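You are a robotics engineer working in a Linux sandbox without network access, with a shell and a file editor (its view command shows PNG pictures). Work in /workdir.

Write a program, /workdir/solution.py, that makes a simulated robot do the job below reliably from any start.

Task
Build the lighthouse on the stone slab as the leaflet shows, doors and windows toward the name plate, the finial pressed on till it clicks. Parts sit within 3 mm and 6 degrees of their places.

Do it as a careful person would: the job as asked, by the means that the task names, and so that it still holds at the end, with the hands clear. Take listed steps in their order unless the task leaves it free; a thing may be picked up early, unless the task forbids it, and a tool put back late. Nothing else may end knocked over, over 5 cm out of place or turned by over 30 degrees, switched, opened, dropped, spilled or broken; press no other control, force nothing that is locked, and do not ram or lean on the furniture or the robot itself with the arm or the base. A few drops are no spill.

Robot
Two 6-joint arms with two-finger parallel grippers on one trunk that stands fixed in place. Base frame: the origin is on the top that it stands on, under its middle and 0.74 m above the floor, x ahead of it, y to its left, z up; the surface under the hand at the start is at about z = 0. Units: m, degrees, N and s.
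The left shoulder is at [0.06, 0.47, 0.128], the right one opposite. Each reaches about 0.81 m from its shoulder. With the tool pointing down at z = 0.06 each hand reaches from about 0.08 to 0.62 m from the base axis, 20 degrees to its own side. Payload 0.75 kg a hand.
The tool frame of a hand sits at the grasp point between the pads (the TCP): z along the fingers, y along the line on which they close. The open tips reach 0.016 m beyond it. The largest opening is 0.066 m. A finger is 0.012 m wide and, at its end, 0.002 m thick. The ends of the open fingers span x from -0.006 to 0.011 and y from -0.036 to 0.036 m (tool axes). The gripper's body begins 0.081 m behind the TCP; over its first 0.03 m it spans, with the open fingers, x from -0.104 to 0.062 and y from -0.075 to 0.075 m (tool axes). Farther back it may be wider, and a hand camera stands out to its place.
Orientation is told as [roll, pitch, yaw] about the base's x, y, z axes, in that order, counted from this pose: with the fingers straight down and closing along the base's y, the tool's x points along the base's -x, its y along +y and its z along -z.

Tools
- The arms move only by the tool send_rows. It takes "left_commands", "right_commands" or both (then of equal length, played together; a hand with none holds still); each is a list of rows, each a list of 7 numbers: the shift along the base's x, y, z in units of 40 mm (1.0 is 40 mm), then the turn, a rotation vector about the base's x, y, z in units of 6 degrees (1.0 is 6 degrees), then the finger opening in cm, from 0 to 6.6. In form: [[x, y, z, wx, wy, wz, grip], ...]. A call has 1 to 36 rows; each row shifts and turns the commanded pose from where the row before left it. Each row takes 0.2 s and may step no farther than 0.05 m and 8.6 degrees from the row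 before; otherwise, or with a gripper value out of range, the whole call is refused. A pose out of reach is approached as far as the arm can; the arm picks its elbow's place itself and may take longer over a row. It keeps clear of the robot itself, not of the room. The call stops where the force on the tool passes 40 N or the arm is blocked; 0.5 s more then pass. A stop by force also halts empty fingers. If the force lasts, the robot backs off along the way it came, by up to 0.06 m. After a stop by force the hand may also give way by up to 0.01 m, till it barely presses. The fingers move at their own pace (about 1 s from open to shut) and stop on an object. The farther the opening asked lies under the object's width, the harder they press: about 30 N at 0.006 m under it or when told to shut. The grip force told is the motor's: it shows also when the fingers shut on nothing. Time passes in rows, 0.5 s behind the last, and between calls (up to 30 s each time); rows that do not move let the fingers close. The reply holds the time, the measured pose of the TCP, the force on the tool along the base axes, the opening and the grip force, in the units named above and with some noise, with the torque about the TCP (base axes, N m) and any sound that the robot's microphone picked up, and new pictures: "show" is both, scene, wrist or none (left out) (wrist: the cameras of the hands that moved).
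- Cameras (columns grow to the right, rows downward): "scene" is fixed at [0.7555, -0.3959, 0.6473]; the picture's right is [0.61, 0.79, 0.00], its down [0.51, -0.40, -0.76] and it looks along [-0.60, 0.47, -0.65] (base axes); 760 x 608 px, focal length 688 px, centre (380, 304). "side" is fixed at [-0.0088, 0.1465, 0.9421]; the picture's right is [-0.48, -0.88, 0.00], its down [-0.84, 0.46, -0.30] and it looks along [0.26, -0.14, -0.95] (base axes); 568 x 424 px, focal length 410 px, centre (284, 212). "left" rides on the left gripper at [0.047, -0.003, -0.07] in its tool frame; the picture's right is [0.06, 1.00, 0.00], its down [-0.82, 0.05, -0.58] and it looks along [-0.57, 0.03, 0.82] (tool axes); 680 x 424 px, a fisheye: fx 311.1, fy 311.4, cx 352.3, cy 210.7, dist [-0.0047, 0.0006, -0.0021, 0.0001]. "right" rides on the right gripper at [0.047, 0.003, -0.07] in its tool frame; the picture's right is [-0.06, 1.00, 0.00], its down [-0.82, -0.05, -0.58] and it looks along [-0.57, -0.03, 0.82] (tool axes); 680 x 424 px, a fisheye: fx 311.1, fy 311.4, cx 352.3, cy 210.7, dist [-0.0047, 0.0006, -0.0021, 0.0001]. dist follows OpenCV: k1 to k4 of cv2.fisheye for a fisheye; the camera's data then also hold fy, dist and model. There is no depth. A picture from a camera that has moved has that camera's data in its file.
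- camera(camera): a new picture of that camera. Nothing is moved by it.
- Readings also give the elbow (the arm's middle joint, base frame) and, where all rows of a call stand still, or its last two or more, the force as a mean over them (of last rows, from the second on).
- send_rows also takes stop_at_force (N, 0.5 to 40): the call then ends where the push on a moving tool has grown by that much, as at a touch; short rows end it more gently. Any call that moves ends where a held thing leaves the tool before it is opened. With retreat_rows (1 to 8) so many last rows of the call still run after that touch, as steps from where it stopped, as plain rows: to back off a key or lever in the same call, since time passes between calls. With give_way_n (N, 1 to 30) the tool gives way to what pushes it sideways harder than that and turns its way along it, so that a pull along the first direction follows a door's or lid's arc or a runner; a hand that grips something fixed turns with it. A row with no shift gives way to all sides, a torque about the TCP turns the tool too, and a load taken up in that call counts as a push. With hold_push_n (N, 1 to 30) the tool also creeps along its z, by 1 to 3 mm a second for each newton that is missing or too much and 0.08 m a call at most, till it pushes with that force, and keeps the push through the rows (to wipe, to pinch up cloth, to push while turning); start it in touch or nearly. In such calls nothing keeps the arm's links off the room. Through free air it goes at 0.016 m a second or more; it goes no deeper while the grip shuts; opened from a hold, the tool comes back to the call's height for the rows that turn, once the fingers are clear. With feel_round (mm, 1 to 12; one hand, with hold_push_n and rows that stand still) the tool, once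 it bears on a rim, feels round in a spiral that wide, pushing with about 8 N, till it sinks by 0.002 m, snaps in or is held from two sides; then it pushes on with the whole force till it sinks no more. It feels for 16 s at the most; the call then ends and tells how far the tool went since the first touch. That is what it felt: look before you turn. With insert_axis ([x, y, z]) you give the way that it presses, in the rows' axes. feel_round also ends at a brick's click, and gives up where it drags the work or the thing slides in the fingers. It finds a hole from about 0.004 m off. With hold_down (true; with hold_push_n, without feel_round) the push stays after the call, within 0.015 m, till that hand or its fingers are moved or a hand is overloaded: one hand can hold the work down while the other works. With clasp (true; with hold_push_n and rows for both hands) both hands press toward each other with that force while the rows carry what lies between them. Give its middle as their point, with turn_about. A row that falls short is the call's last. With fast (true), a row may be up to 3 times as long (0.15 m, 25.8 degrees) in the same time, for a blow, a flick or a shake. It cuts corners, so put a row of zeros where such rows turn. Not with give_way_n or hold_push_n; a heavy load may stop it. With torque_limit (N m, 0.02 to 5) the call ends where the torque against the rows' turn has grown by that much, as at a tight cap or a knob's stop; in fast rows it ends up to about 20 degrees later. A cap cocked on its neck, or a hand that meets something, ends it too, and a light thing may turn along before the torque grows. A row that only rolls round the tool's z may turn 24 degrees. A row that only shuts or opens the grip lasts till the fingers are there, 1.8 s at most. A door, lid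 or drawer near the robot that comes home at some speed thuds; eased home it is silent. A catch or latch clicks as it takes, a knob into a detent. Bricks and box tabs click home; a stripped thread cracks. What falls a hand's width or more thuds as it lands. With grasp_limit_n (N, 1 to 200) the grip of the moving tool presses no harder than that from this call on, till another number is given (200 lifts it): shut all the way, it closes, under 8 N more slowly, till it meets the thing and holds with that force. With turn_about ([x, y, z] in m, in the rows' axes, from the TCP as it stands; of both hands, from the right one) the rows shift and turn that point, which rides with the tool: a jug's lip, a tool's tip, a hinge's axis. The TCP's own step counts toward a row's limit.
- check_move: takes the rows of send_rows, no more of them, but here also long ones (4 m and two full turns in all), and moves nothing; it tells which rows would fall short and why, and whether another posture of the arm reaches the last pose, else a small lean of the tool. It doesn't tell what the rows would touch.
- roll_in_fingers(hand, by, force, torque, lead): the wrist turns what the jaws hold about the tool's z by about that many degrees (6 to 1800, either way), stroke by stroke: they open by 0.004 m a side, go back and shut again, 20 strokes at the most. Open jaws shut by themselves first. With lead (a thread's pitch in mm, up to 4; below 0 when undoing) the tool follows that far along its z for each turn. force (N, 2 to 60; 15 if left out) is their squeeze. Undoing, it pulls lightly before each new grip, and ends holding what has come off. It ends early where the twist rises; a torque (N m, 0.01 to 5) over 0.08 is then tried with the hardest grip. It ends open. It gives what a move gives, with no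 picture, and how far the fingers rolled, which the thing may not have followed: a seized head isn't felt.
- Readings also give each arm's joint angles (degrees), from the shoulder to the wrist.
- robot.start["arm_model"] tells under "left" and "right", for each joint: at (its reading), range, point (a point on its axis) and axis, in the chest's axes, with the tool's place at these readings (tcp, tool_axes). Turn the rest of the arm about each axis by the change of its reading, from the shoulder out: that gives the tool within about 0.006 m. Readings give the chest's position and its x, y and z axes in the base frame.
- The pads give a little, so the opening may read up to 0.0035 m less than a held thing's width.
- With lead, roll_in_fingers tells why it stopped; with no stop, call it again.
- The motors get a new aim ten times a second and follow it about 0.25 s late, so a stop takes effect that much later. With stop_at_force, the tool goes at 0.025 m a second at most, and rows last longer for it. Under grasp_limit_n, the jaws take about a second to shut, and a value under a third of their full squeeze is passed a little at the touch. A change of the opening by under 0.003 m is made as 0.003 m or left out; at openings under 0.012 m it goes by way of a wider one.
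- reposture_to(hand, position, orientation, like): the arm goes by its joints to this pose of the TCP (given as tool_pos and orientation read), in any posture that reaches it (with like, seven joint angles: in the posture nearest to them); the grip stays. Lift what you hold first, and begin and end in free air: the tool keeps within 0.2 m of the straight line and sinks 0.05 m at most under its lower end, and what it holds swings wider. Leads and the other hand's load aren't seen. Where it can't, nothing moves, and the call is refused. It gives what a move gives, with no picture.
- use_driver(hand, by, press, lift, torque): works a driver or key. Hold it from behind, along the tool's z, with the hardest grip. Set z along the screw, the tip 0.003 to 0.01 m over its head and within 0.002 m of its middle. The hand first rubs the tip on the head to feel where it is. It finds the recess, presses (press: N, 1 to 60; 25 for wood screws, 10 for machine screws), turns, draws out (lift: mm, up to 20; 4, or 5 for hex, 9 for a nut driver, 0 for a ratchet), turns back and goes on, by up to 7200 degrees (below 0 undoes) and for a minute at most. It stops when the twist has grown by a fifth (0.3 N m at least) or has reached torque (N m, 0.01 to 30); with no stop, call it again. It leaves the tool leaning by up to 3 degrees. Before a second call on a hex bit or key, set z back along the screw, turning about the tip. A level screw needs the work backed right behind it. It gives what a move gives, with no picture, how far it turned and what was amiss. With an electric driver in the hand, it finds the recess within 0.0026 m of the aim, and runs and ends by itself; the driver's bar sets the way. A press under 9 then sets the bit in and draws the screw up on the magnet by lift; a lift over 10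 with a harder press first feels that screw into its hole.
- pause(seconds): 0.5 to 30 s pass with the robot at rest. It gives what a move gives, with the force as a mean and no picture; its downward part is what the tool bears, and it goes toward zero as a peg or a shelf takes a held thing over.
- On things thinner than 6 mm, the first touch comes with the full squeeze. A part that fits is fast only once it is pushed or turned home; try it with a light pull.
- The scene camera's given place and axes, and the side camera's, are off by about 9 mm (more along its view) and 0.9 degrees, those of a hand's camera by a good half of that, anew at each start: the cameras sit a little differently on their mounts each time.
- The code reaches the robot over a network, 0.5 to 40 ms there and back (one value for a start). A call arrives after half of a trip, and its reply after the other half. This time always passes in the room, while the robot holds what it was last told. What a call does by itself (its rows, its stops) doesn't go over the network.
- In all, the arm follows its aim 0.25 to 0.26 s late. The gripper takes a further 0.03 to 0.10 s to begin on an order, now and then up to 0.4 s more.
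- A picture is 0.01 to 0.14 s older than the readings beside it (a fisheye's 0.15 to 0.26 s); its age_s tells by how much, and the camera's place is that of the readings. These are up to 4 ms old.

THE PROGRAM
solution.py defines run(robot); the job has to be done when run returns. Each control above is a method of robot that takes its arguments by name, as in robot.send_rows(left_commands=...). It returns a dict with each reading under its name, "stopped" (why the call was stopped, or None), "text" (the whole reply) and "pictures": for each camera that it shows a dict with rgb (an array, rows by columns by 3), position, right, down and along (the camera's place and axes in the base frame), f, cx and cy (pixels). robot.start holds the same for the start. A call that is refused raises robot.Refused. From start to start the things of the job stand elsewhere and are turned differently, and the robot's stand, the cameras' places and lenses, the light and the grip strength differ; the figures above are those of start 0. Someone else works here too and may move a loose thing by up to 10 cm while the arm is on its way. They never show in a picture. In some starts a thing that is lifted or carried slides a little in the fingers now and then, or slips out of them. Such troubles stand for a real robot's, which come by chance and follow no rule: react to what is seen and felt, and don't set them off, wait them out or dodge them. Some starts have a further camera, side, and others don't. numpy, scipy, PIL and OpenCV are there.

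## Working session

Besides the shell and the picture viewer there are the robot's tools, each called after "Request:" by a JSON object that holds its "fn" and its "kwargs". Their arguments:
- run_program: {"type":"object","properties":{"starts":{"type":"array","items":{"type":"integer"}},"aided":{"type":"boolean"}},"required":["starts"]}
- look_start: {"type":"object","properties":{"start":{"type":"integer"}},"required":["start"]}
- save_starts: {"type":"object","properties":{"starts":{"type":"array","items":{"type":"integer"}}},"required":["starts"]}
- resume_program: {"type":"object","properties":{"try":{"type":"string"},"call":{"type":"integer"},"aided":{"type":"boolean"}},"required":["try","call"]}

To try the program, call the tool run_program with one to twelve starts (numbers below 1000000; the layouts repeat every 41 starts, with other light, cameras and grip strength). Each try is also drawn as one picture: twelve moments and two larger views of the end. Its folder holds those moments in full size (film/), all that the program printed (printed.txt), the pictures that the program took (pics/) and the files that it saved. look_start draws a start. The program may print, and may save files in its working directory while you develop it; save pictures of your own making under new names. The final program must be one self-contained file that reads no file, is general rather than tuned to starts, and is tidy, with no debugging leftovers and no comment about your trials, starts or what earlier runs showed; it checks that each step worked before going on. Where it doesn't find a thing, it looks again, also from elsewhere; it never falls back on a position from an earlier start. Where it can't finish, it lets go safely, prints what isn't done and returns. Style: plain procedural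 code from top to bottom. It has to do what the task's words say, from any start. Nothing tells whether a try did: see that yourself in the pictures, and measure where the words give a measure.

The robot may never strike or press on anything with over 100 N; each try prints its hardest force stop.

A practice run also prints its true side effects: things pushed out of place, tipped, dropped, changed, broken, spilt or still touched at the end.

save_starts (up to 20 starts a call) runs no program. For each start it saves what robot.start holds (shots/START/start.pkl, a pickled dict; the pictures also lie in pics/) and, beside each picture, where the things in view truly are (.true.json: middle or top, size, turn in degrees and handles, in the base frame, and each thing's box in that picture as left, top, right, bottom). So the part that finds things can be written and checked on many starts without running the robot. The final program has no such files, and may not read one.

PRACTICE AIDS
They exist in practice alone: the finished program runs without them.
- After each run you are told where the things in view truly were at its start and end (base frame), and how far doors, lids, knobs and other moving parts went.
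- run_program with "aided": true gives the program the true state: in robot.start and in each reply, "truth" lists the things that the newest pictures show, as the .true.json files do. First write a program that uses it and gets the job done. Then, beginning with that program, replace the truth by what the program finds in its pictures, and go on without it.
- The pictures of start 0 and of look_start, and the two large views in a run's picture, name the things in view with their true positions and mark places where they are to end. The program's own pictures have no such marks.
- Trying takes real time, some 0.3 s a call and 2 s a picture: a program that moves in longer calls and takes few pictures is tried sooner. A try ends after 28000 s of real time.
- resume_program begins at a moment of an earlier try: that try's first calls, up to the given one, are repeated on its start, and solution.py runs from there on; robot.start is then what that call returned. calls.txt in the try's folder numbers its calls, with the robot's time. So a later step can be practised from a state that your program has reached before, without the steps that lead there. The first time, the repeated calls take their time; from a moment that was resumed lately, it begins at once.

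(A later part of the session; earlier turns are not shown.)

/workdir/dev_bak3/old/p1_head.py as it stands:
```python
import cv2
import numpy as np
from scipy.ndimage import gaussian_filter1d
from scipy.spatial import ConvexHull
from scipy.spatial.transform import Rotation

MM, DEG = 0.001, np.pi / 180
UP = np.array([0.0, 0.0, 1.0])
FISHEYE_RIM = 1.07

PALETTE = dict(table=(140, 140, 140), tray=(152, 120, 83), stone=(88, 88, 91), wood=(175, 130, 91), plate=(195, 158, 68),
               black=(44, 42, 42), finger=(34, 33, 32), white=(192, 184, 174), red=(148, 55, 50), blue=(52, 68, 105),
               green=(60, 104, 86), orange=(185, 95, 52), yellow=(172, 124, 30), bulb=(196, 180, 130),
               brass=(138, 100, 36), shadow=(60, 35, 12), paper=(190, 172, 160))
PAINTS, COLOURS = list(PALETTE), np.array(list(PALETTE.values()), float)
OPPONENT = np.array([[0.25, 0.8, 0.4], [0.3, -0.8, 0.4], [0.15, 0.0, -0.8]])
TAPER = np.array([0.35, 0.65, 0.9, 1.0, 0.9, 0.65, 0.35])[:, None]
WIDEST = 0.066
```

```bash
cd /workdir; wc -l dev/p*.py; cat dev/p1_head.py dev/p2_vision.py dev/p3_fit.py
```

```text
   26 dev/p1_head.py
  246 dev/p2_vision.py
  129 dev/p3_fit.py
   87 dev/p4_models.py
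   76 dev/p5_arm.py
  112 dev/p6_world.py
  175 dev/p7_motion.py
  330 dev/p8_search.py
  333 dev/p9_task.py
   10 dev/plot.py
   26 dev/probe_base.py
 1550 total
import cv2
import numpy as np
from scipy.ndimage import gaussian_filter1d
from scipy.optimize import differential_evolution
from scipy.spatial import ConvexHull
from scipy.spatial.transform import Rotation

MM, DEG = 0.001, np.pi / 180
UP = np.array([0.0, 0.0, 1.0])
FISHEYE_RIM = 1.07

PALETTE = dict(table=(140, 140, 140), tray=(152, 120, 83), stone=(88, 88, 91), wood=(175, 130, 91), plate=(195, 158, 68),
               black=(44, 42, 42), finger=(34, 33, 32), white=(192, 184, 174), red=(148, 55, 50), blue=(52, 68, 105),
               green=(60, 104, 86), orange=(185, 95, 52), yellow=(172, 124, 30), bulb=(196, 180, 130),
               brass=(138, 100, 36), shadow=(60, 35, 12), paper=(179, 171, 168), glass=(180, 188, 178), smoke=(118, 112, 95))
PAINTS, COLOURS = list(PALETTE), np.array(list(PALETTE.values()), float)
OPPONENT = np.array([[0.25, 0.8, 0.4], [0.3, -0.8, 0.4], [0.15, 0.0, -0.8]])
TAPER = np.array([0.35, 0.65, 0.9, 1.0, 0.9, 0.65, 0.35])[:, None]
WIDEST = 0.066
SAG = 5 * MM
PAD = np.array([2.5, 0, 8]) * MM
JOINT_ERROR = np.array([1.5, 1.5, 1.5, 3.0, 2.0, 3.0]) * DEG
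DRIFT = (1.0 * MM, 0.25 * DEG)
NUDGE = np.array([1.2 * MM, 1.2 * MM, 0.1 * MM, 0, 0, 0.5 * DEG])
ENOUGH, SURE = 0.12, 0.42
HIGH, LEAN, SQUEEZE = 0.31, 32 * DEG, 15


# ---------------------------------------------------------------- geometry

def rot(w):
    """Rotation matrix of a rotation vector (radians)."""
    return cv2.Rodrigues(np.asarray(w, float))[0]


def rotvec(R):
    return Rotation.from_matrix(R).as_rotvec()


def unit(v):
    return v / (np.linalg.norm(v, axis=-1, keepdims=True) + 1e-12)


def pose(p=(0, 0, 0), R=np.eye(3)):
    T = np.eye(4)
    T[:3, :3], T[:3, 3] = R, p
    return T


def upright(x, y, z, yaw=0.0):
    return pose((x, y, z), rot([0, 0, yaw]))


def apply(T, points):
    return np.asarray(points) @ T[:3, :3].T + T[:3, 3]


def inverse(T):
    return pose(-T[:3, :3].T @ T[:3, 3], T[:3, :3].T)


def nudged(T, step):
    """T shifted by step[:3] and turned about its own origin by step[3:], in base axes."""
    return pose(T[:3, 3] + step[:3], rot(step[3:]) @ T[:3, :3])


def difference(T, origin):
    """The step that takes origin to T."""
    return np.r_[T[:3, 3] - origin[:3, 3], rotvec(T[:3, :3] @ origin[:3, :3].T)]


def adjoint(T):
    """How a small step of a frame, in its own axes, shows in a frame that rides on it at T."""
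    back = T[:3, :3].T
    return np.block([[back, back @ np.cross(np.eye(3), T[:3, 3]).T], [np.zeros((3, 3)), back]])


def raised(T, height):
    return pose(height * UP) @ T


def yaw_of(T):
    return np.arctan2(T[1, 0] - T[0, 1], T[0, 0] + T[1, 1])


def angle_between(a, b):
    return np.arccos(np.clip(unit(a) @ unit(b), -1, 1))


def wrap(angle, period=2 * np.pi):
    return (angle + period / 2) % period - period / 2


# ---------------------------------------------------------------- solids and rays

def lathe(rows, at=(0, 0)):
    """A turned solid. Rows are (radius, height, paint up to the next row) in mm, outside first, going up."""
    profile = np.array([row[:2] for row in rows], float) * MM
    return dict(profile=profile, at=np.array([*at, 0.0]) * MM, hull=ConvexHull(profile).equations,
                paint=np.array([PAINTS.index(row[2]) for row in rows[:-1]]))


def block(corners, paint):
    """A convex solid with these corners (mm)."""
    corners = np.array(corners, float) * MM
    planes = ConvexHull(corners).equations
    planes = planes[np.unique(planes.round(5) + 0.0, axis=0, return_index=True)[1]]
    on = np.abs(corners @ planes[:, :3].T + planes[:, 3]) < 1e-7
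    edges = [(corners[i], corners[j]) for i in range(len(corners)) for j in range(i) if (on[i] & on[j]).sum() >= 2]
    return dict(planes=planes, edges=np.array(edges), paint=PAINTS.index(paint))


def box(x0, x1, y0, y1, z0, z1, paint):
    return block([(x, y, z) for x in (x0, x1) for y in (y0, y1) for z in (z0, z1)], paint)


def shape(*solids):
    """Solids that move together, with their bounding box."""
    points = []
    for solid in solids:
        if "profile" in solid:
            points += [solid["at"] + (s * r, s * r, z) for r, z in solid["profile"] for s in (-1, 1)]
        else:
            points += list(solid["edges"].reshape(-1, 3))
    return dict(solids=solids, low=np.min(points, 0), high=np.max(points, 0))


def hit_lathe(solid, origin, rays):
    o = origin - solid["at"]
    (r0, z0), (r1, z1) = solid["profile"][:-1].T, solid["profile"][1:].T
    a, b = z1 - z0, r0 - r1
    dx, dy, dz = rays.T[:, :, None]
    k = a * r0 + b * (z0 - o[2])
    A = a * a * (dx * dx + dy * dy) - (b * dz) ** 2
    B = a * a * (o[0] * dx + o[1] * dy) + k * b * dz
    C = a * a * (o[0] ** 2 + o[1] ** 2) - k * k
    with np.errstate(all="ignore"):
        root = np.sqrt(np.where(a == 0, 0, B * B - A * C))
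        t = (-B - root) / A
        r, z = np.hypot(o[0] + t * dx, o[1] + t * dy), o[2] + t * dz
        other = (a * r + b * z - a * r0 - b * z0) ** 2 > 1e-12 * (a * a + b * b)
        t = np.where(other | (a < 0), (-B + root) / A, t)
        r, z = np.hypot(o[0] + t * dx, o[1] + t * dy), o[2] + t * dz
        along = ((z - z0) * a - (r - r0) * b) / (a * a + b * b)
        off = (a * r + b * z - a * r0 - b * z0) ** 2 > 1e-12 * (a * a + b * b)
        t = np.where((t > 0) & (along >= 0) & (along <= 1) & ~off, t, np.inf)
    i = t.argmin(1)
    t = t[np.arange(len(t)), i]
    radial = unit((o + np.minimum(t, 9)[:, None] * rays) * [1, 1, 0])
    return t, unit(radial * a[i, None] + np.outer(b[i], UP)), solid["paint"][i]


def hit_block(solid, origin, rays):
    normals = solid["planes"][:, :3]
    slope = rays @ normals.T + 1e-15
    t = -(normals @ origin + solid["planes"][:, 3]) / slope
    enter = np.where(slope < 0, t, -np.inf)
    first, last = enter.max(1), np.where(slope > 0, t, np.inf).min(1)
    return np.where((first < last) & (first > 0), first, np.inf), normals[enter.argmax(1)], np.full(len(rays), solid["paint"])


def cast(bodies, origin, rays):
    """What each ray meets first: distance, surface normal, paint and index of the body (-1: the table or beyond)."""
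    depth = np.where(rays[:, 2] < -0.1, -origin[2] / np.minimum(rays[:, 2], -0.1), 9.0)
    normal, index = np.tile(UP, (len(rays), 1)), np.full(len(rays), -1)
    paint = np.full(len(rays), PAINTS.index("table"))
    for i, body in enumerate(bodies):
        R, form = body["T"][:3, :3], body["shape"]
        o, d = (origin - body["T"][:3, 3]) @ R, rays @ R
        t0, t1 = (form["low"] - o) / (d + 1e-15), (form["high"] - o) / (d + 1e-15)
        near = np.nonzero(np.minimum(t0, t1).max(1).clip(0) <= np.maximum(t0, t1).min(1))[0]
        for solid in form["solids"] if len(near) else ():
            t, n, colour = (hit_lathe if "profile" in solid else hit_block)(solid, o, d[near])
            won = t < depth[near] + np.where(index[near] < 0, 0.02, 0)
            at = near[won]
            depth[at], normal[at], paint[at], index[at] = t[won], n[won] @ R.T, colour[won], i
    return depth, normal, paint, index


def outline(form, eye, spacing):
    """Points on the edges and contours of a shape as seen from eye, and their tangents, in its own frame."""
    points, tangents, lines = [np.zeros((0, 3))], [np.zeros((0, 3))], []
    for solid in form["solids"]:
        if "profile" not in solid:
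            lines += list(solid["edges"])
            continue
        e, profile = eye - solid["at"], solid["profile"]
        for r, z in profile[profile[:, 0] > 0]:
            t = np.linspace(0, 2 * np.pi, max(10, int(2 * np.pi * r / spacing)), endpoint=False) + z * 977
            points.append(solid["at"] + np.c_[r * np.cos(t), r * np.sin(t), 0 * t + z])
            tangents.append(np.c_[-np.sin(t), np.cos(t), 0 * t])
        for (r0, z0), (r1, z1) in zip(profile[:-1], profile[1:]):
            cosine = (r0 + (r1 - r0) * (e[2] - z0) / (z1 - z0)) / np.hypot(*e[:2]) if z1 > z0 else 2
            for side in (-1, 1) if abs(cosine) < 1 else ():
                t = np.arctan2(e[1], e[0]) + side * np.arccos(cosine)
                lines.append([solid["at"] + (r * np.cos(t), r * np.sin(t), z) for r, z in ((r0, z0), (r1, z1))])
    for a, b in lines:
        n = int(np.linalg.norm(b - a) / spacing + 0.6)
        points.append(a + np.outer((np.arange(n) + 0.5) / max(n, 1), b - a))
        tangents.append(np.tile(unit(b - a), (n, 1)))
    return np.vstack(points), np.vstack(tangents)


# ---------------------------------------------------------------- cameras

def make_view(picture, gain=1.0):
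    """A hand camera's picture with its lens, its pose as read and the pixels that show the room."""
    axes = Rotation.from_matrix(np.array([picture["right"], picture["down"], picture["along"]]).T).as_matrix()
    rgb = (picture["rgb"] * gain).astype(np.float32)
    view = dict(rgb=rgb, opponent=(rgb @ OPPONENT).astype(np.float32), T=pose(picture["position"], axes), dist=picture["dist"],
                focal=np.array([picture["f"], picture["fy"]]), centre=np.array([picture["cx"], picture["cy"]]))
    view["free"] = np.float32(np.linalg.norm((pixel_grid(view) - view["centre"]) / view["focal"], axis=-1) < FISHEYE_RIM)
    return view


def shrunk(view, factor):
    """The same view with larger pixels."""
    if factor == 1:
        return view
    levels = view.setdefault("levels", {})
    if factor not in levels:
        levels[factor] = {key: cv2.resize(view[key], None, fx=1 / factor, fy=1 / factor, interpolation=cv2.INTER_AREA)
                          for key in ("opponent", "free")}
    return dict(view, **levels[factor], focal=view["focal"] / factor, centre=(view["centre"] + 0.5) / factor - 0.5)


def pixel_grid(view, step=1):
    height, width = view["rgb"].shape[:2]
    return np.stack(np.meshgrid(np.arange(0, width, step), np.arange(0, height, step)), -1) + (step - 1) / 2


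def mask_out(view, form, T):
    """Leave the pixels that this shape covers out of account."""
    grid = pixel_grid(view, 4)
    index = cast([dict(shape=form, T=T)], view["T"][:3, 3], rays_of(view, grid.reshape(-1, 2)))[3]
    covered = cv2.resize(np.float32(index.reshape(grid.shape[:2]) == 0), view["free"].shape[::-1])
    view["free"] = view["free"] * (cv2.dilate(covered, np.ones((3, 3))) < 0.3)


def stretch(view, angle):
    return 1 + sum(k * angle ** (2 * i + 2) for i, k in enumerate(view["dist"]))


def project(view, points):
    c = (points - view["T"][:3, 3]) @ view["T"][:3, :3]
    rho = np.hypot(c[..., 0], c[..., 1]) + 1e-12
    angle = np.arctan2(rho, c[..., 2])
    return view["centre"] + view["focal"] * c[..., :2] * (angle * stretch(view, np.minimum(angle, 1.3)) / rho)[..., None]


def rays_of(view, pixels):
    m = (pixels - view["centre"]) / view["focal"]
    rho = np.linalg.norm(m, axis=-1, keepdims=True) + 1e-12
    angle = rho / stretch(view, rho / stretch(view, rho))
    return np.concatenate([m / rho * np.sin(angle), np.cos(angle)], -1) @ view["T"][:3, :3].T


def sample(image, pixels, border=cv2.BORDER_REPLICATE):
    """Interpolated values of an image at an array of pixels."""
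    flat = pixels.reshape(-1, 2).astype(np.float32)
    grid = np.resize(flat, (len(flat) // 1024 + 1, 1024, 2)) if len(flat) else np.zeros((1, 1, 2), np.float32)
    values = cv2.remap(image, grid, None, cv2.INTER_LINEAR, borderMode=border)
    return values.reshape(-1, *image.shape[2:])[:len(flat)].reshape(*pixels.shape[:-1], *image.shape[2:])


def in_sight(view, pixels):
    return sample(view["free"], pixels, cv2.BORDER_CONSTANT) > 0.99


def shade(paint, normal):
    """The colour that a surface is expected to show under light from above."""
    return COLOURS[paint] * (0.57 + 0.43 * normal[..., 2:].clip(-0.4))


# ---------------------------------------------------------------- fitting shapes to pictures

def middle(body):
    return apply(body["T"], (body["shape"]["low"] + body["shape"]["high"]) / 2)


def size_of(body):
    return np.linalg.norm(body["shape"]["high"] - body["shape"]["low"])


def expected_edges(view, chosen, others, spacing=4.0):
    """Visible edge points of the chosen bodies, each with the colour steps expected across it."""
    eye, focal = view["T"][:3, 3], view["focal"][0]
    owner, local, points, tangents = [], [], [], []
    for i, body in enumerate(chosen):
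        gap = np.clip(spacing * np.linalg.norm(middle(body) - eye) / focal, size_of(body) / 60, size_of(body) / 18)
        p, t = outline(body["shape"], apply(inverse(body["T"]), eye), gap)
        owner.append(np.full(len(p), i)), local.append(p)
        points.append(apply(body["T"], p)), tangents.append(t @ body["T"][:3, :3].T)
    owner, local, points, tangents = map(np.concatenate, (owner, local, points, tangents))
    pixel = project(view, points)
    along = project(view, points + 1e-4 * tangents) - pixel
    distance = np.linalg.norm(points - eye, axis=1)
    normal = unit(along[:, ::-1] * [1, -1])
    keep = np.nonzero(in_sight(view, pixel + 3 * normal) & in_sight(view, pixel - 3 * normal)
                      & (np.linalg.norm(along, axis=1) * distance / focal > 0.25e-4))[0]

    def across(offsets):
        rays = rays_of(view, pixel[keep, None] + offsets[:, None] * normal[keep, None]).reshape(-1, 3)
        depth, facing, paint, index = cast(chosen + others, eye, rays)
        shaped = (len(keep), len(offsets))
        return depth.reshape(shaped), shade(paint, facing).reshape(*shaped, 3) @ OPPONENT, index.reshape(shaped)

    depth, colour, index = across(np.array([-0.4, 0.4]))
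    keep = keep[(depth.max(1) > distance[keep] * (1 - 1.5 / focal)) & (index == owner[keep, None]).any(1)
                & (np.linalg.norm(colour[:, 1] - colour[:, 0], axis=1) > 7)]
    steps = np.diff(across(np.arange(-3.5, 4))[1], axis=1) * TAPER
    return dict(owner=owner[keep], local=local[keep], pixel=pixel[keep], normal=normal[keep],
                steps=gaussian_filter1d(steps, 0.9, axis=1, mode="constant"))


def edge_merit(view, edges, pixel, reach):
    """How well the picture shows each expected edge, for shifts of up to reach pixels across it."""
    offsets = np.arange(-reach - 3.5, reach + 4)
    grid = pixel[..., None, :] + offsets[:, None] * edges["normal"][:, None]
    tangent = edges["normal"][:, None, ::-1] * [1, -1]
    colour = (sample(view["opponent"], grid + 0.8 * tangent) + sample(view["opponent"], grid - 0.8 * tangent)) / 2
    seen = np.lib.stride_tricks.sliding_window_view(np.diff(colour, axis=-2), 7, axis=-2)
    size = np.linalg.norm(edges["steps"], axis=(1, 2))[:, None] + 1e-6
    strength = np.einsum("...ndck,nkc->...nd", seen, edges["steps"]) / size
    likeness = strength / (np.sqrt(np.einsum("...ck,...ck,k->...", seen, seen, TAPER[:, 0])) + 1e-6)
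    merit = likeness.clip(0, 1) ** 2 * strength.clip(0) / (np.abs(strength) + 2 + 0.15 * size)
    return strength, merit * in_sight(view, grid[..., 3:-4, :])


def matched_edges(view, chosen, others, reach):
    """The expected edges with the place where each is found in the picture and how convincingly."""
    factor = max(1, reach // 4)
    view, reach = shrunk(view, factor), reach // factor
    edges = expected_edges(view, chosen, others, 4.0 if reach < 5 else 7.0)
    strength, merit = edge_merit(view, edges, edges["pixel"], reach + 1)
    before, here, after = strength[:, :-2], strength[:, 1:-1], strength[:, 2:]
    shifts = np.arange(-reach, reach + 1)
    merit = merit[:, 1:-1] * ((here >= before) & (here > after))
    at = np.arange(len(merit)), (merit * np.exp(-0.7 * (shifts / reach) ** 2)).argmax(1)
    shift = shifts[at[1]] + (0.5 * (after - before)[at] / ((2 * here - before - after)[at].clip(1e-6))).clip(-0.5, 0.5)
    return dict(edges, found=(edges["pixel"] + shift[:, None] * edges["normal"] + 0.5) * factor - 0.5, merit=merit[at])


def edge_errors(view, body, edges, mine):
    """Distances (pixels) of a body's edges from the found ones, and their slopes by a step in the body's own axes."""
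    points = apply(body["T"], edges["local"][mine])
    pixels = project(view, points + 1e-5 * np.vstack([np.zeros(3), body["T"][:3, :3].T])[:, None])
    errors = ((pixels - edges["found"][mine]) * edges["normal"][mine]).sum(-1)
    slope = (errors[1:] - errors[0]).T / 1e-5
    return errors[0], np.c_[slope, np.cross(edges["local"][mine], slope)]


def model_error(view, body):
    """Covariance of the error with which one picture shows a body's pose, however many edges it has."""
    ray = (middle(body) - view["T"][:3, 3]) @ body["T"][:3, :3]
    pixel = np.linalg.norm(ray) / view["focal"][0]
    cov = np.diag(np.repeat([0.1 * MM + 0.15 * pixel, (0.2 * MM + 0.4 * pixel) / size_of(body)], 3) ** 2)
    cov[:3, :3] += np.outer(ray, ray) * ((0.1 * MM + 0.4 * pixel) / size_of(body)) ** 2
    return cov


def fit(view, chosen, others, movers, cov, reaches, hand=None, matches=None):
    """Shift the movers (whose poses have the covariance cov, in their own axes) till the chosen bodies' edges lie on those
    in the picture; the camera rides on hand. Notes in each chosen body how many of its edges were in sight and what share
    of them was found. Returns the step taken and the covariance after it."""
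    origins, step = [mover["T"] for mover in movers], np.zeros(len(cov))
    rows = {id(mover): slice(6 * k, 6 * k + 6) for k, mover in enumerate(movers)}
    for reach in reaches:
        edges, matches = matches or matched_edges(view, chosen, others, reach), None
        for tolerance in np.maximum(reach * np.array([1.0, 0.6, 0.35, 0.25]), 0.6):
            H, g = np.zeros_like(cov), np.zeros(len(cov))
            for i, body in enumerate(chosen):
                mine = edges["owner"] == i
                if not mine.any():
                    continue
                error, J = edge_errors(view, body, edges, mine)
                weight = 4 * edges["merit"][mine] ** 2 / (1 + (error / tolerance) ** 2) ** 2 / max(1, reach / 3) ** 2
                h = J.T @ (J * weight[:, None])
                soften = np.linalg.inv(np.eye(6) + h @ model_error(view, body))
                link = np.zeros((6, len(cov)))
                link[:, rows[id(body)]] = np.eye(6)
                if hand is not None:
                    link[:, rows[id(hand)]] = -adjoint(inverse(hand["T"]) @ body["T"])
                H, g = H + link.T @ soften @ h @ link, g + link.T @ soften @ J.T @ (weight * error)
            after = np.linalg.solve(np.eye(len(cov)) + cov @ H, cov)
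            step = after @ (H @ step - g)
            for mover, origin in zip(movers, origins):
                mover["T"] = origin @ nudged(np.eye(4), step[rows[id(mover)]])
            if hand is not None:
                view["T"] = hand["T"] @ hand["mount"]
    for i, body in enumerate(chosen):
        mine = edges["owner"] == i
        support = edges["merit"][mine] * np.exp(-0.5 * edge_errors(view, body, edges, mine)[0] ** 2)
        body.update(edges=len(support), support=support.sum() / max(1, len(support)), matches=edges)
    return step, (after + after.T) / 2


def spread(T, sigma):
    """Covariance, in the own axes of T, of errors with these sizes along and about the base's axes."""
    turn = np.kron(np.eye(2), T[:3, :3].T)
    return turn @ np.diag(np.square(sigma)) @ turn.T
```

```bash
cd /workdir; cat dev/p4_models.py dev/p5_arm.py
```

```text
# ---------------------------------------------------------------- the kit (mm; each thing's origin is under its middle)

def walls(x, y, thickness, height, paint):
    return ([box(-x, x, *sorted((s * y, s * (y - thickness))), 0, height, paint) for s in (-1, 1)]
            + [box(*sorted((s * x, s * (x - thickness))), thickness - y, y - thickness, 0, height, paint) for s in (-1, 1)])


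def hoop(inner, outer, low, high, paint):
    return lathe([(r, z, paint) for r, z in ((inner, low), (outer, low), (outer, high), (inner, high), (inner, low))])


def drum(radius, spigot, paint, pane=None):
    solids = [lathe([(0, 0, paint), (radius, 0, paint), (radius - 1.7, 36.2, paint), (spigot, 36.2, "wood"),
                     (spigot, 43.4, "wood"), (spigot - 0.6, 44, "wood"), (0, 44, "wood")])]
    if pane:
        half, low, high, proud = pane
        solids.append(block([(x, y - radius + z / 18, z) for x in (-half, half) for y in (-proud, 2) for z in (low, high)], "blue"))
    return shape(*solids)


SLAB_RIM = ((-89.7, 29), (-57, 59.3), (68.3, 59.3), (89.5, 39.2), (89.5, -36.2), (67.1, -59.5), (-61.6, -59.5), (-89.7, -39.4))
ROUND_PAD, SQUARE_PAD, BOLLARD = (-37, 8), (45, 22), (48, -36)
TRAY_FLOOR, RIDGE = 5, (32, 265)
TRAY = shape(box(-104, 104, -111, 111, 0, TRAY_FLOOR, "tray"), *walls(104.9, 112.2, 4.1, 15.1, "tray"))
SHAPES = {
    "slab": shape(block([(x, y, z) for x, y in SLAB_RIM for z in (0, 24)], "stone"), box(-57, 13, -54, -36, 24, 24.3, "plate"),
                  block([(SQUARE_PAD[0] + a * (23.6 - c), SQUARE_PAD[1] + b * (15.5 - c), z) for a in (-1, 1) for b in (-1, 1)
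                         for c, z in ((0, 24), (0, 31), (0.4, 31.4))], "wood"),
                  lathe([(23, 24, "wood"), (23, 30.9, "wood"), (22.5, 31.4, "wood"), (0, 31.4, "wood")], ROUND_PAD),
                  lathe([(4.8, 24, "black"), (4.8, 44.8, "black"), (3.6, 46, "black"), (0, 46, "black")], BOLLARD)),
    "tray": TRAY,
    "other tray": TRAY,
    "leaflet": shape(block([(x, y, z) for x in (-210, 210) for y, z in ((-96, 0), (96, 0), RIDGE)], "paper")),
    "cottage": shape(*walls(28, 20, 4, 32, "white"), box(-5, 5, -20.2, -19, 0.5, 22, "blue"),
                     *[box(x - 5, x + 5, -20.2, -19, 12, 22, "blue") for x in (-17, 17)]),
    "roof": shape(block([(x, y, z) for x in (-29.9, 29.9) for y, z in ((-23, 7.8), (-23, 14.9), (0, 30.9), (23, 14.9), (23, 7.8))], "red"),
                  box(-23.5, 23.5, -15.5, 15.5, 0, 7.8, "red")),
    "life ring": shape(lathe([(5.2, 0, "orange"), (12.7, 0, "orange"), (14.5, 1.8, "orange"), (14.5, 8, "orange"), (12.7, 9.8, "orange"),
                              (6.1, 9.8, "orange"), (5.2, 8.8, "shadow"), (5.2, 0, "shadow")])),
    "door drum": drum(28.8, 20.9, "white", (6.4, 2, 24.4, 0.6)),
    "wide red drum": drum(26.7, 19, "red"),
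    "window drum": drum(24.8, 16.9, "white", (4.8, 13.2, 27.4, 1.1)),
    "narrow red drum": drum(22.7, 14.9, "red"),
    "gallery": shape(lathe([(0, 0, "black"), (27.9, 0, "black"), (27.9, 12.7, "black"), (14.1, 12.7, "brass"), (14.1, 20.8, "brass"),
                            (10, 20.8, "brass"), (9.2, 19.9, "shadow"), (9.2, 12.7, "black"), (0, 12.7, "black")]),
                     hoop(26, 27.9, 21.1, 22.7, "black")),
    "lamp": shape(lathe([(0, 0, "yellow"), (8.8, 0, "yellow"), (8.8, 19.5, "yellow"), (7.3, 19.5, "bulb"), (7, 24.2, "bulb"),
                         (4.1, 26.9, "bulb"), (0, 26.9, "bulb")])),
    "lantern": shape(lathe([(14.6, 0, "smoke"), (17.7, 0, "brass"), (17.7, 1.6, "glass"), (17.7, 34.2, "brass"), (17.7, 35.8, "smoke"),
                            (14.6, 35.8, "glass"), (14.6, 0, "glass")])),
    "dome": shape(lathe([(0, 0, "green"), (13, 0, "green"), (13, 7.1, "green"), (20.9, 7.1, "green"), (20.9, 14.9, "green"), (6.4, 26.6, "green"),
                         (2.85, 26.6, "brass"), (2.85, 32.3, "brass"), (2, 33.1, "brass"), (0, 33.1, "brass")])),
    "finial": shape(lathe([(0, 0, "brass"), (7, 0, "brass"), (7, 14.7, "brass"), (4.9, 19.4, "brass"), (2.3, 21, "brass"), (0, 21, "brass")])),
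}

TRUNK = dict(shape=shape(lathe([(0, 0, "black"), (55, 0, "black"), (55, 900, "black"), (0, 900, "black")])), T=np.eye(4))


def jaws(width, whole=False):
    """The finger blades at this opening, in the tool's frame; whole adds the fingers' thick ends."""
    pieces = [[(x, y, 15.8) for x in (-2.1, 7.9) for y in (0, 1.55)] + [(x, y, -25) for x in (-16.2, 16.1) for y in (3.7, 19.2)]]
    if whole:
        pieces += [[(x, y, -25) for x in (-17, 17) for y in (3.7, 20)] + [(x, y, -50) for x in (-27, 22) for y in (5.5, 29)],
                   [(x, y, z) for x, z in ((19, -42), (26, -45), (29, -52), (24, -80), (-24, -80), (-28, -48)) for y in (4.5, 31)]]
    return shape(*[block([(x, s * (y + width / 2 / MM), z) for x, y, z in piece], "finger") for piece in pieces for s in (-1, 1)])


PARTS = list(SHAPES)[4:]
GROUNDS = {"slab": 24 * MM, "tray": TRAY_FLOOR * MM, "other tray": TRAY_FLOOR * MM}
SEARCH_ORDER = ("roof", "wide red drum", "narrow red drum", "door drum", "window drum", "gallery", "dome", "cottage", "life ring",
                "lamp", "finial", "lantern")
PITCHES = (0, 90, 180)
FOUND = {"lantern": 0.2}
KEY_PAINTS = dict(zip(SHAPES, ("stone", "tray", "tray", "paper", "white", "red", "orange", "white", "red", "white", "red", "black",
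                               "yellow bulb", "smoke", "green", "brass")))
BRIGHTNESS = dict(stone=(-0.35, 0.15), black=(-0.6, 0.25), white=(-0.25, 0.4), paper=(-0.4, 0.3), table=(-0.45, 0.25), brass=(-0.9, 0.6))



def is_round(thing):
    return "profile" in thing["shape"]["solids"][0]


def has_front(thing):
    return thing["name"] in ("cottage", "door drum", "window drum")


# ---------------------------------------------------------------- the arms' geometry

def about(axis, angle):
    c, s = np.cos(angle), np.sin(angle)
    return np.array({"y": [[c, 0, s], [0, 1, 0], [-s, 0, c]], "z": [[c, -s, 0], [s, c, 0], [0, 0, 1]]}[axis])


def tool_axes(azimuth, tilt):
    """Fingers that close level and lean from straight down toward azimuth, with the camera under them."""
    return about("z", azimuth) @ about("y", np.pi - tilt)


def read_tool(reply, side):
    turn = Rotation.from_euler("xyz", reply[side + "_orientation"], degrees=True).as_matrix()
    return pose(reply[side + "_tool_pos"], turn @ tool_axes(0, 0))


def make_arm(start, side):
    """An arm's links and limits from the robot's model of it, and its state at the start."""
    model = start["arm_model"][side]
    shoulder, elbow, wrist = np.array(model["point"])[[1, 3, 5]]
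    upper = elbow - shoulder
    limits = np.radians(np.array(model["range"])[[0, 1, 3, 4, 5, 6]])
    crook = np.arctan2(np.hypot(*upper[:2]) * np.sign(upper[:2] @ (wrist - shoulder)[:2]), upper[2]) - model["at"][1] * DEG
    limits[1:3] += [[crook], [-crook]]
    arm = dict(side=side, shoulder=shoulder + start["chest position"], limits=limits,
               links=np.linalg.norm([upper, wrist - elbow, model["tcp"] - wrist], axis=1),
               tool=read_tool(start, side), width=start[side + "_grip_width"], opening=WIDEST)
    arm.update(q=joints_for(arm, arm["tool"]), command=arm["tool"], T=arm["tool"], offsets=np.zeros(6), holds=None, parked=False)
    return arm


def chain(arm, q):
    """The tool's pose for joint angles q, and each joint's place and axis."""
    R, p, places, axes = np.eye(3), arm["shoulder"], [], []
    for axis, angle, length in zip("zyyzyz", q, (0, arm["links"][0], 0, arm["links"][1], 0, arm["links"][2])):
        places.append(p), axes.append(R[:, "xyz".index(axis)])
        R = R @ about(axis, angle)
        p = p + length * R[:, 2]
    return pose(p, R), np.array(places), np.array(axes)


def tool_at(arm, q):
    return chain(arm, q)[0]


def jacobian(arm, q):
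    T, places, axes = chain(arm, q)
    return np.c_[np.cross(axes, T[:3, 3] - places), axes].T


def joints_for(arm, T):
    """Joint angles (elbow up, wrist bent down) for a pose of the tool; out of reach, the elbow comes out straight."""
    upper, fore, hand = arm["links"]
    x, y, z = T[:3, 3] - hand * T[:3, 2] - arm["shoulder"]
    elbow = np.arccos(np.clip((x * x + y * y + z * z - upper ** 2 - fore ** 2) / (2 * upper * fore), -1, 1))
    lift = np.arctan2(np.hypot(x, y), z) - np.arctan2(fore * np.sin(elbow), upper + fore * np.cos(elbow))
    R = (about("z", np.arctan2(y, x)) @ about("y", lift + elbow)).T @ T[:3, :3]
    return np.array([np.arctan2(y, x), lift, elbow, np.arctan2(R[1, 2], R[0, 2]), np.arccos(np.clip(R[2, 2], -1, 1)),
                     np.arctan2(R[2, 1], -R[2, 0])])


def true_joints(arm, T):
    """The motors' angles that put the hand truly at T, by what the pictures have shown of the arm's errors."""
    return joints_for(arm, T @ inverse(arm["T"]) @ tool_at(arm, arm["q"] + arm["offsets"])) - arm["offsets"]


def true_tool(arm, q):
    return tool_at(arm, q + arm["offsets"]) @ inverse(tool_at(arm, arm["q"] + arm["offsets"])) @ arm["T"]


def joint_room(arm, q):
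    """How far the joints are from their ends, from a straight elbow and from a straight wrist."""
    return min((q - arm["limits"][:, 0]).min(), (arm["limits"][:, 1] - q).min(), q[2] - 14 * DEG, q[4] - 12 * DEG)
```

```bash
cd /workdir; cat dev/p6_world.py dev/p7_motion.py
```

```text
# ---------------------------------------------------------------- what is believed about the arms and the things

def make_world(robot):
    """One joint estimate holds both hands' true poses, the things' poses and the errors of the joints' readings."""
    arms = {side: make_arm(robot.start, side) for side in ("left", "right")}
    things = {name: dict(name=name, shape=form, T=np.eye(4), known=False, score=0, faced=False, built=False,
                         pitches=(0, 90) if name == "finial" else (0,)) for name, form in SHAPES.items()}
    movers = [*arms.values(), *things.values()]
    cov = np.eye(6 * (len(movers) + 2)) * MM ** 2
    for k, mover in enumerate(movers):
        mover["rows"] = slice(6 * k, 6 * k + 6)
    world = dict(robot=robot, arms=arms, things=things, movers=movers, cov=cov, heard="")
    for k, arm in enumerate(arms.values(), len(movers)):
        arm["joint_rows"] = slice(6 * k, 6 * k + 6)
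        spreads = np.vstack([own_jacobian(arm, arm["q"]), np.eye(6)]) * JOINT_ERROR
        both = np.r_[arm["rows"], arm["joint_rows"]]
        cov[np.ix_(both, both)] = spreads @ spreads.T + np.diag([2 * MM] * 3 + [DEG] * 3 + [0] * 6) ** 2
    return world


def own_jacobian(arm, q):
    return np.kron(np.eye(2), tool_at(arm, q + arm["offsets"])[:3, :3].T) @ jacobian(arm, q + arm["offsets"])


def believe(world, thing, T, sigma):
    """Take a thing to be at T, give or take sigma, whatever was believed before."""
    rows = thing["rows"]
    world["cov"][rows, :] = world["cov"][:, rows] = 0
    world["cov"][rows, rows] = spread(T, sigma)
    thing.update(T=T, known=True)


def attach(world, thing, base, T, sigma):
    """Take a thing to be at T in the frame of a hand or of another thing, give or take sigma."""
    carry = np.eye(len(world["cov"]))
    carry[thing["rows"]] = adjoint(T) @ carry[base["rows"]]
    world["cov"] = carry @ world["cov"] @ carry.T
    thing.update(T=base["T"] @ T, known=True)
    doubt(world, thing, sigma)


def doubt(world, thing, sigma):
    world["cov"][thing["rows"], thing["rows"]] += spread(thing["T"], sigma)


def loosen(world):
    """Allow for things having been nudged a little: the slab with what is built on it, the others each by itself."""
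    slab = world["things"]["slab"]
    riders = np.zeros((len(world["cov"]), 6))
    for thing in known_things(world, [arm["holds"] for arm in world["arms"].values()]):
        if thing is slab or thing["built"]:
            riders[thing["rows"]] = adjoint(inverse(slab["T"]) @ thing["T"])
        doubt(world, thing, NUDGE * (0.12 if thing is slab or thing["built"] else 1))
    world["cov"] += riders @ spread(slab["T"], NUDGE) @ riders.T


def known_things(world, but=()):
    return [thing for thing in world["things"].values() if thing["known"] and not any(thing is other for other in but)]


def is_held(world, thing):
    return any(arm["holds"] is thing for arm in world["arms"].values())


def take_readings(world, reply):
    """Carry the hands' poses, and what they hold, along with the motors' readings."""
    for side, arm in world["arms"].items():
        tool = read_tool(reply, side)
        q = joints_for(arm, tool)
        T, cov = true_tool(arm, q), world["cov"]
        riders = np.zeros((len(cov), 6))
        riders[arm["rows"]] = np.eye(6)
        if arm["holds"] is not None:
            grip = inverse(arm["T"]) @ arm["holds"]["T"]
            riders[arm["holds"]["rows"]], arm["holds"]["T"] = adjoint(grip), T @ grip
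        carry = np.eye(len(cov))
        carry[:, arm["joint_rows"]] += riders @ (own_jacobian(arm, q) - own_jacobian(arm, arm["q"]))
        way = np.linalg.norm(q - arm["q"])
        world["cov"] = carry @ cov @ carry.T + riders @ np.diag(np.repeat(DRIFT, 3) ** 2 * way) @ riders.T
        arm.update(T=T, q=q, tool=tool, width=reply[side + "_grip_width"], force=np.array(reply[side + "_contact_force"]))
        if arm["holds"] is not None and arm["width"] < 0.6 * arm["held_width"]:
            arm["holds"].update(known=False, score=0, pitches=PITCHES)
            arm["holds"] = None
    world["heard"] += str(reply.get("heard") or "")


def calibrate_camera(world, arm):
    """Find how the hand's camera sits on its mount from the open fingers in its first picture."""
    view = make_view(world["robot"].start["pictures"][arm["side"]])
    blades = dict(shape=jaws(arm["width"]), T=arm["tool"])
    mask_out(view, shape(*jaws(arm["width"] - 4 * MM, True)["solids"][2:]), arm["tool"])
    lever = adjoint(inverse(view["T"]) @ arm["tool"])
    fit(view, [blades], [], [blades], lever @ np.diag([5 * MM] * 3 + [0.4 * DEG] * 3) ** 2 @ lever.T, (30, 20, 10, 5, 3, 2))
    arm.update(mount=inverse(blades["T"]) @ view["T"], gain=1.0)


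def take_view(world, arm):
    """A new picture of a hand's camera, at the pose that it is believed to have."""
    send(world, arm, [arm["command"]])
    view = make_view(world["robot"].camera(camera=arm["side"])["pictures"][arm["side"]], arm["gain"])
    view.update(T=arm["T"] @ arm["mount"], q=arm["q"])
    mask_out(view, jaws(arm["width"], True), arm["T"])
    return view


def update(world, arm, view, chosen, reaches, matches=None):
    """Bring all beliefs in line with the chosen things' edges in a picture."""
    step, world["cov"] = fit(view, chosen, known_things(world, chosen), world["movers"], world["cov"], reaches, arm, matches)
    for each in world["arms"].values():
        each["offsets"] = each["offsets"] + step[each["joint_rows"]]


# ---------------------------------------------------------------- keeping clear of things

def surface_points(form, spacing):
    """Points along a shape's edges."""
    return np.vstack([outline(form, eye, spacing)[0] for eye in ([9.0, 0, 0], [0, 9.0, 0])[:1 + ("profile" in form["solids"][0])]])


def hand_points(width):
    """Points that stand for the gripper, in the tool's frame, and the room that each needs."""
    body = shape(box(-35, 35, -75, 75, -108, -81, "finger"), box(-12, 12, -75, 75, -108, -81, "finger"),
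                 box(20, 63, -13, 13, -92, -68, "finger"), box(-104, -25, -32, 32, -140, -93, "finger"),
                 box(-28, 28, -30, 30, -230, -108, "finger"))
    points = np.vstack([surface_points(jaws(width), 4 * MM), surface_points(jaws(width, True), 12 * MM), surface_points(body, 14 * MM)])
    return points, np.clip(1 * MM + 0.07 * (16 * MM - points[:, 2]), 0, 15 * MM)


def hand_and_load(arm):
    points, room = hand_points(arm["width"])
    if arm["holds"] is None:
        return points, room
    load = apply(inverse(arm["T"]) @ arm["holds"]["T"], surface_points(arm["holds"]["shape"], 10 * MM))
    return np.vstack([points, load]), np.r_[room, [3 * MM] * len(load)]


def clearance(points, room, obstacles):
    """The least distance of the points from the table and the obstacles, beyond the room that they need."""
    least = (points[:, 2] - room).min()
    for body in obstacles:
        local = apply(inverse(body["T"]), points)
        near = np.maximum(body["shape"]["low"] - local, local - body["shape"]["high"]).max(1) - room < min(least, 0.04)
        for solid in body["shape"]["solids"] if near.any() else ():
            p, planes = local[near], solid.get("planes", solid.get("hull"))
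            if "profile" in solid:
                p = np.c_[np.hypot(*(p - solid["at"])[:, :2].T), p[:, 2]]
            least = min(least, ((p @ planes[:, :-1].T + planes[:, -1]).max(1) - room[near]).min())
    return min(least, 0.04)


def arm_clearance(arm, q, hand, obstacles):
    """The clearance of the hand's points and the forearm with the joints at q."""
    elbow, wrist = chain(arm, q + arm["offsets"])[1][[2, 4]]
    points = np.vstack([apply(true_tool(arm, q), hand[0]), np.linspace(elbow, wrist, 10)])
    return clearance(points, np.r_[hand[1], [0.045] * 10], obstacles + [TRUNK])


def ease(arm, stations, hand, obstacles):
    """How comfortably the hand can be at these poses, up to 2; far below zero, it can't."""
    joints = [true_joints(arm, T) for T in stations]
    room = min(joint_room(arm, q) for q in joints)
    clear = np.array([arm_clearance(arm, q, hand, obstacles) if room > 0 else -1 for q in joints])
    return -9 if clear.min() < 0 else np.sqrt(min(room / (25 * DEG), 1)) + np.sqrt((clear / (10 * MM)).clip(0, 1)).mean()


# ---------------------------------------------------------------- moving

def send(world, arm, commands, **options):
    """Lead the hand through these commanded poses, in rows of a size that the robot takes."""
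    rows = []
    for T in commands:
        step = difference(T, arm["command"]) / np.repeat([0.04, 6 * DEG], 3)
        count = int(max(np.linalg.norm(step[:3]) / 1.2, np.linalg.norm(step[3:]) / 1.4)) + 1
        rows += [[*(step / count).tolist(), arm["opening"] * 100]] * count
        arm["command"] = T
    for first in range(0, len(rows), 36):
        reply = world["robot"].send_rows(**{arm["side"] + "_commands": rows[first:first + 36]}, show="none", **options)
        take_readings(world, reply)
        if reply["stopped"] or "as far as the arm can" in reply["text"]:
            arm["command"] = arm["tool"]
            reply["stopped"] = reply["stopped"] or "out of reach"
            break
    return reply


def lifted_joints(arm, T, level):
    """Joints for the hand lifted from T to this level, drawn in toward the shoulder as far as that needs."""
    inward = unit((arm["shoulder"] - T[:3, 3]) * [1, 1, 0])
    for pull in np.arange(0, 0.2, 0.02):
        q = true_joints(arm, pose(pull * inward + max(0, level - T[2, 3]) * UP) @ T)
        if joint_room(arm, q) > 0:
            return q
    return true_joints(arm, T)


def joint_path(arm, stations):
    path = []
    for a, b in zip(stations, stations[1:]):
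        count = int(np.abs(b - a) @ [0.6, 0.6, 0.45, 0.2, 0.3, 0.25] / 0.04) + 1
        path += list(a + np.outer(np.arange(1, count + 1) / count, b - a))
    return path


def travel(world, arm, goal):
    """Move the hand to a pose in free air, by the lowest way that keeps it and its load clear of everything."""
    hand, obstacles, end = hand_and_load(arm), known_things(world, [arm["holds"]]), true_joints(arm, goal)
    wanted = min(22 * MM, *[arm_clearance(arm, q, hand, obstacles) - 3 * MM for q in (arm["q"], end)])
    best = None
    for level in np.arange(min(arm["T"][2, 3], goal[2, 3]), 0.42, 0.03):
        rise, fall = lifted_joints(arm, arm["T"], level), lifted_joints(arm, goal, level)
        path = joint_path(arm, [arm["q"], rise, rise, fall, fall, end])
        room = min(arm_clearance(arm, q, hand, obstacles) for q in path)
        if best is None or room > best[0] + MM:
            best = room, path
        if room >= wanted:
            break
    loosen(world)
    arm["parked"] = False
    return not send(world, arm, [raised(tool_at(arm, q), SAG) for q in best[1]])["stopped"]


def park(world, arm):
    if not arm["parked"]:
        arm["parked"] = travel(world, arm, pose((0.34, 0.9 * arm["shoulder"][1], HIGH + 0.01), tool_axes(0, 0)))


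def take_turn(world, arm):
    """Get the other arm out of this one's way."""
    for other in world["arms"].values():
        if other is not arm:
            park(world, other)


def steer(world, arm, body, error):
    """Correct the command by what the hand or its load is off; turns too small for the motors to follow are left out."""
    turn = error[3:] * (np.linalg.norm(error[3:]) > 0.6 * DEG)
    step = np.r_[error[:3] + np.cross(turn, (arm["T"] - body["T"])[:3, 3]), turn]
    shares = np.linspace(0, 1, int(np.linalg.norm(step[:3]) / (12 * MM)) + 2)[1:]
    return send(world, arm, [nudged(arm["command"], step * share) for share in shares])


def sink(world, arm, body, goal, sideways, height):
    """Bring the hand, or what it holds, down to a pose close by in ever smaller steps, correcting the command by the
    readings. It keeps from going back up, since the joints' friction throws it sideways when it does.
    Tells whether it got near."""
    slack = 0
    for _ in range(14):
        error, before = difference(goal, body["T"]), body["T"][2, 3]
        off, above = np.hypot(*error[:2]), -error[2]
        if slack > 16 * MM or (off < sideways and abs(above) < height and np.linalg.norm(error[3:]) < 1.5 * DEG):
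            break
        drop = 0.7 * above if above < -height else max(0, min(0.8 * above, above - 2 * off + sideways))
        if steer(world, arm, body, np.r_[error[:2] * (0.7 if off < 4 * MM else 0.95), -drop, 0.8 * error[3:]])["stopped"]:
            return False
        slack = max(0, slack + drop - (before - body["T"][2, 3]))
    return np.linalg.norm(difference(goal, body["T"])[:3]) < sideways + height + 1.5 * MM


def lower(world, arm, part, goal, depth):
    """Let a part down to a pose in small steps, slowest just over the rim of a seat of this depth, till it is there or
    something bears it. What is left of the push is slight."""
    slack = 0
    for _ in range(30):
        error, before = difference(goal, part["T"]), part["T"][2, 3]
        gap = -error[2] - depth
        if slack > 5.5 * MM or -error[2] < 0.5 * MM:
            break
        drop = 0.4 * MM if gap > 0 and np.hypot(*error[:2]) > 0.3 * MM + 0.15 * gap else 1.5 * MM if gap > -MM else 2.5 * MM
        drop = min(drop, 0.5 * MM - error[2])
        if steer(world, arm, part, np.r_[error[:2] * (0.6 if gap > -MM else 0.3), -drop, 0, 0, 0])["stopped"]:
            break
        slack = max(0, slack + drop - (before - part["T"][2, 3])) * (gap < 2 * MM)
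    if slack > 4 * MM:
        send(world, arm, [raised(arm["command"], slack - 3 * MM)])


def set_fingers(world, arm, opening, **options):
    arm["opening"] = float(np.clip(opening, 0, WIDEST))
    return send(world, arm, [arm["command"]] * 2, **options)


def camera_pose(arm, point, distance, azimuth, slant):
    """The hand's pose from which its camera sees a point, slant degrees off the plumb line."""
    R = tool_axes(azimuth, slant - 35 * DEG)
    return pose(point - R @ (arm["mount"][:3, 3] + distance * arm["mount"][:3, 2]), R)
```

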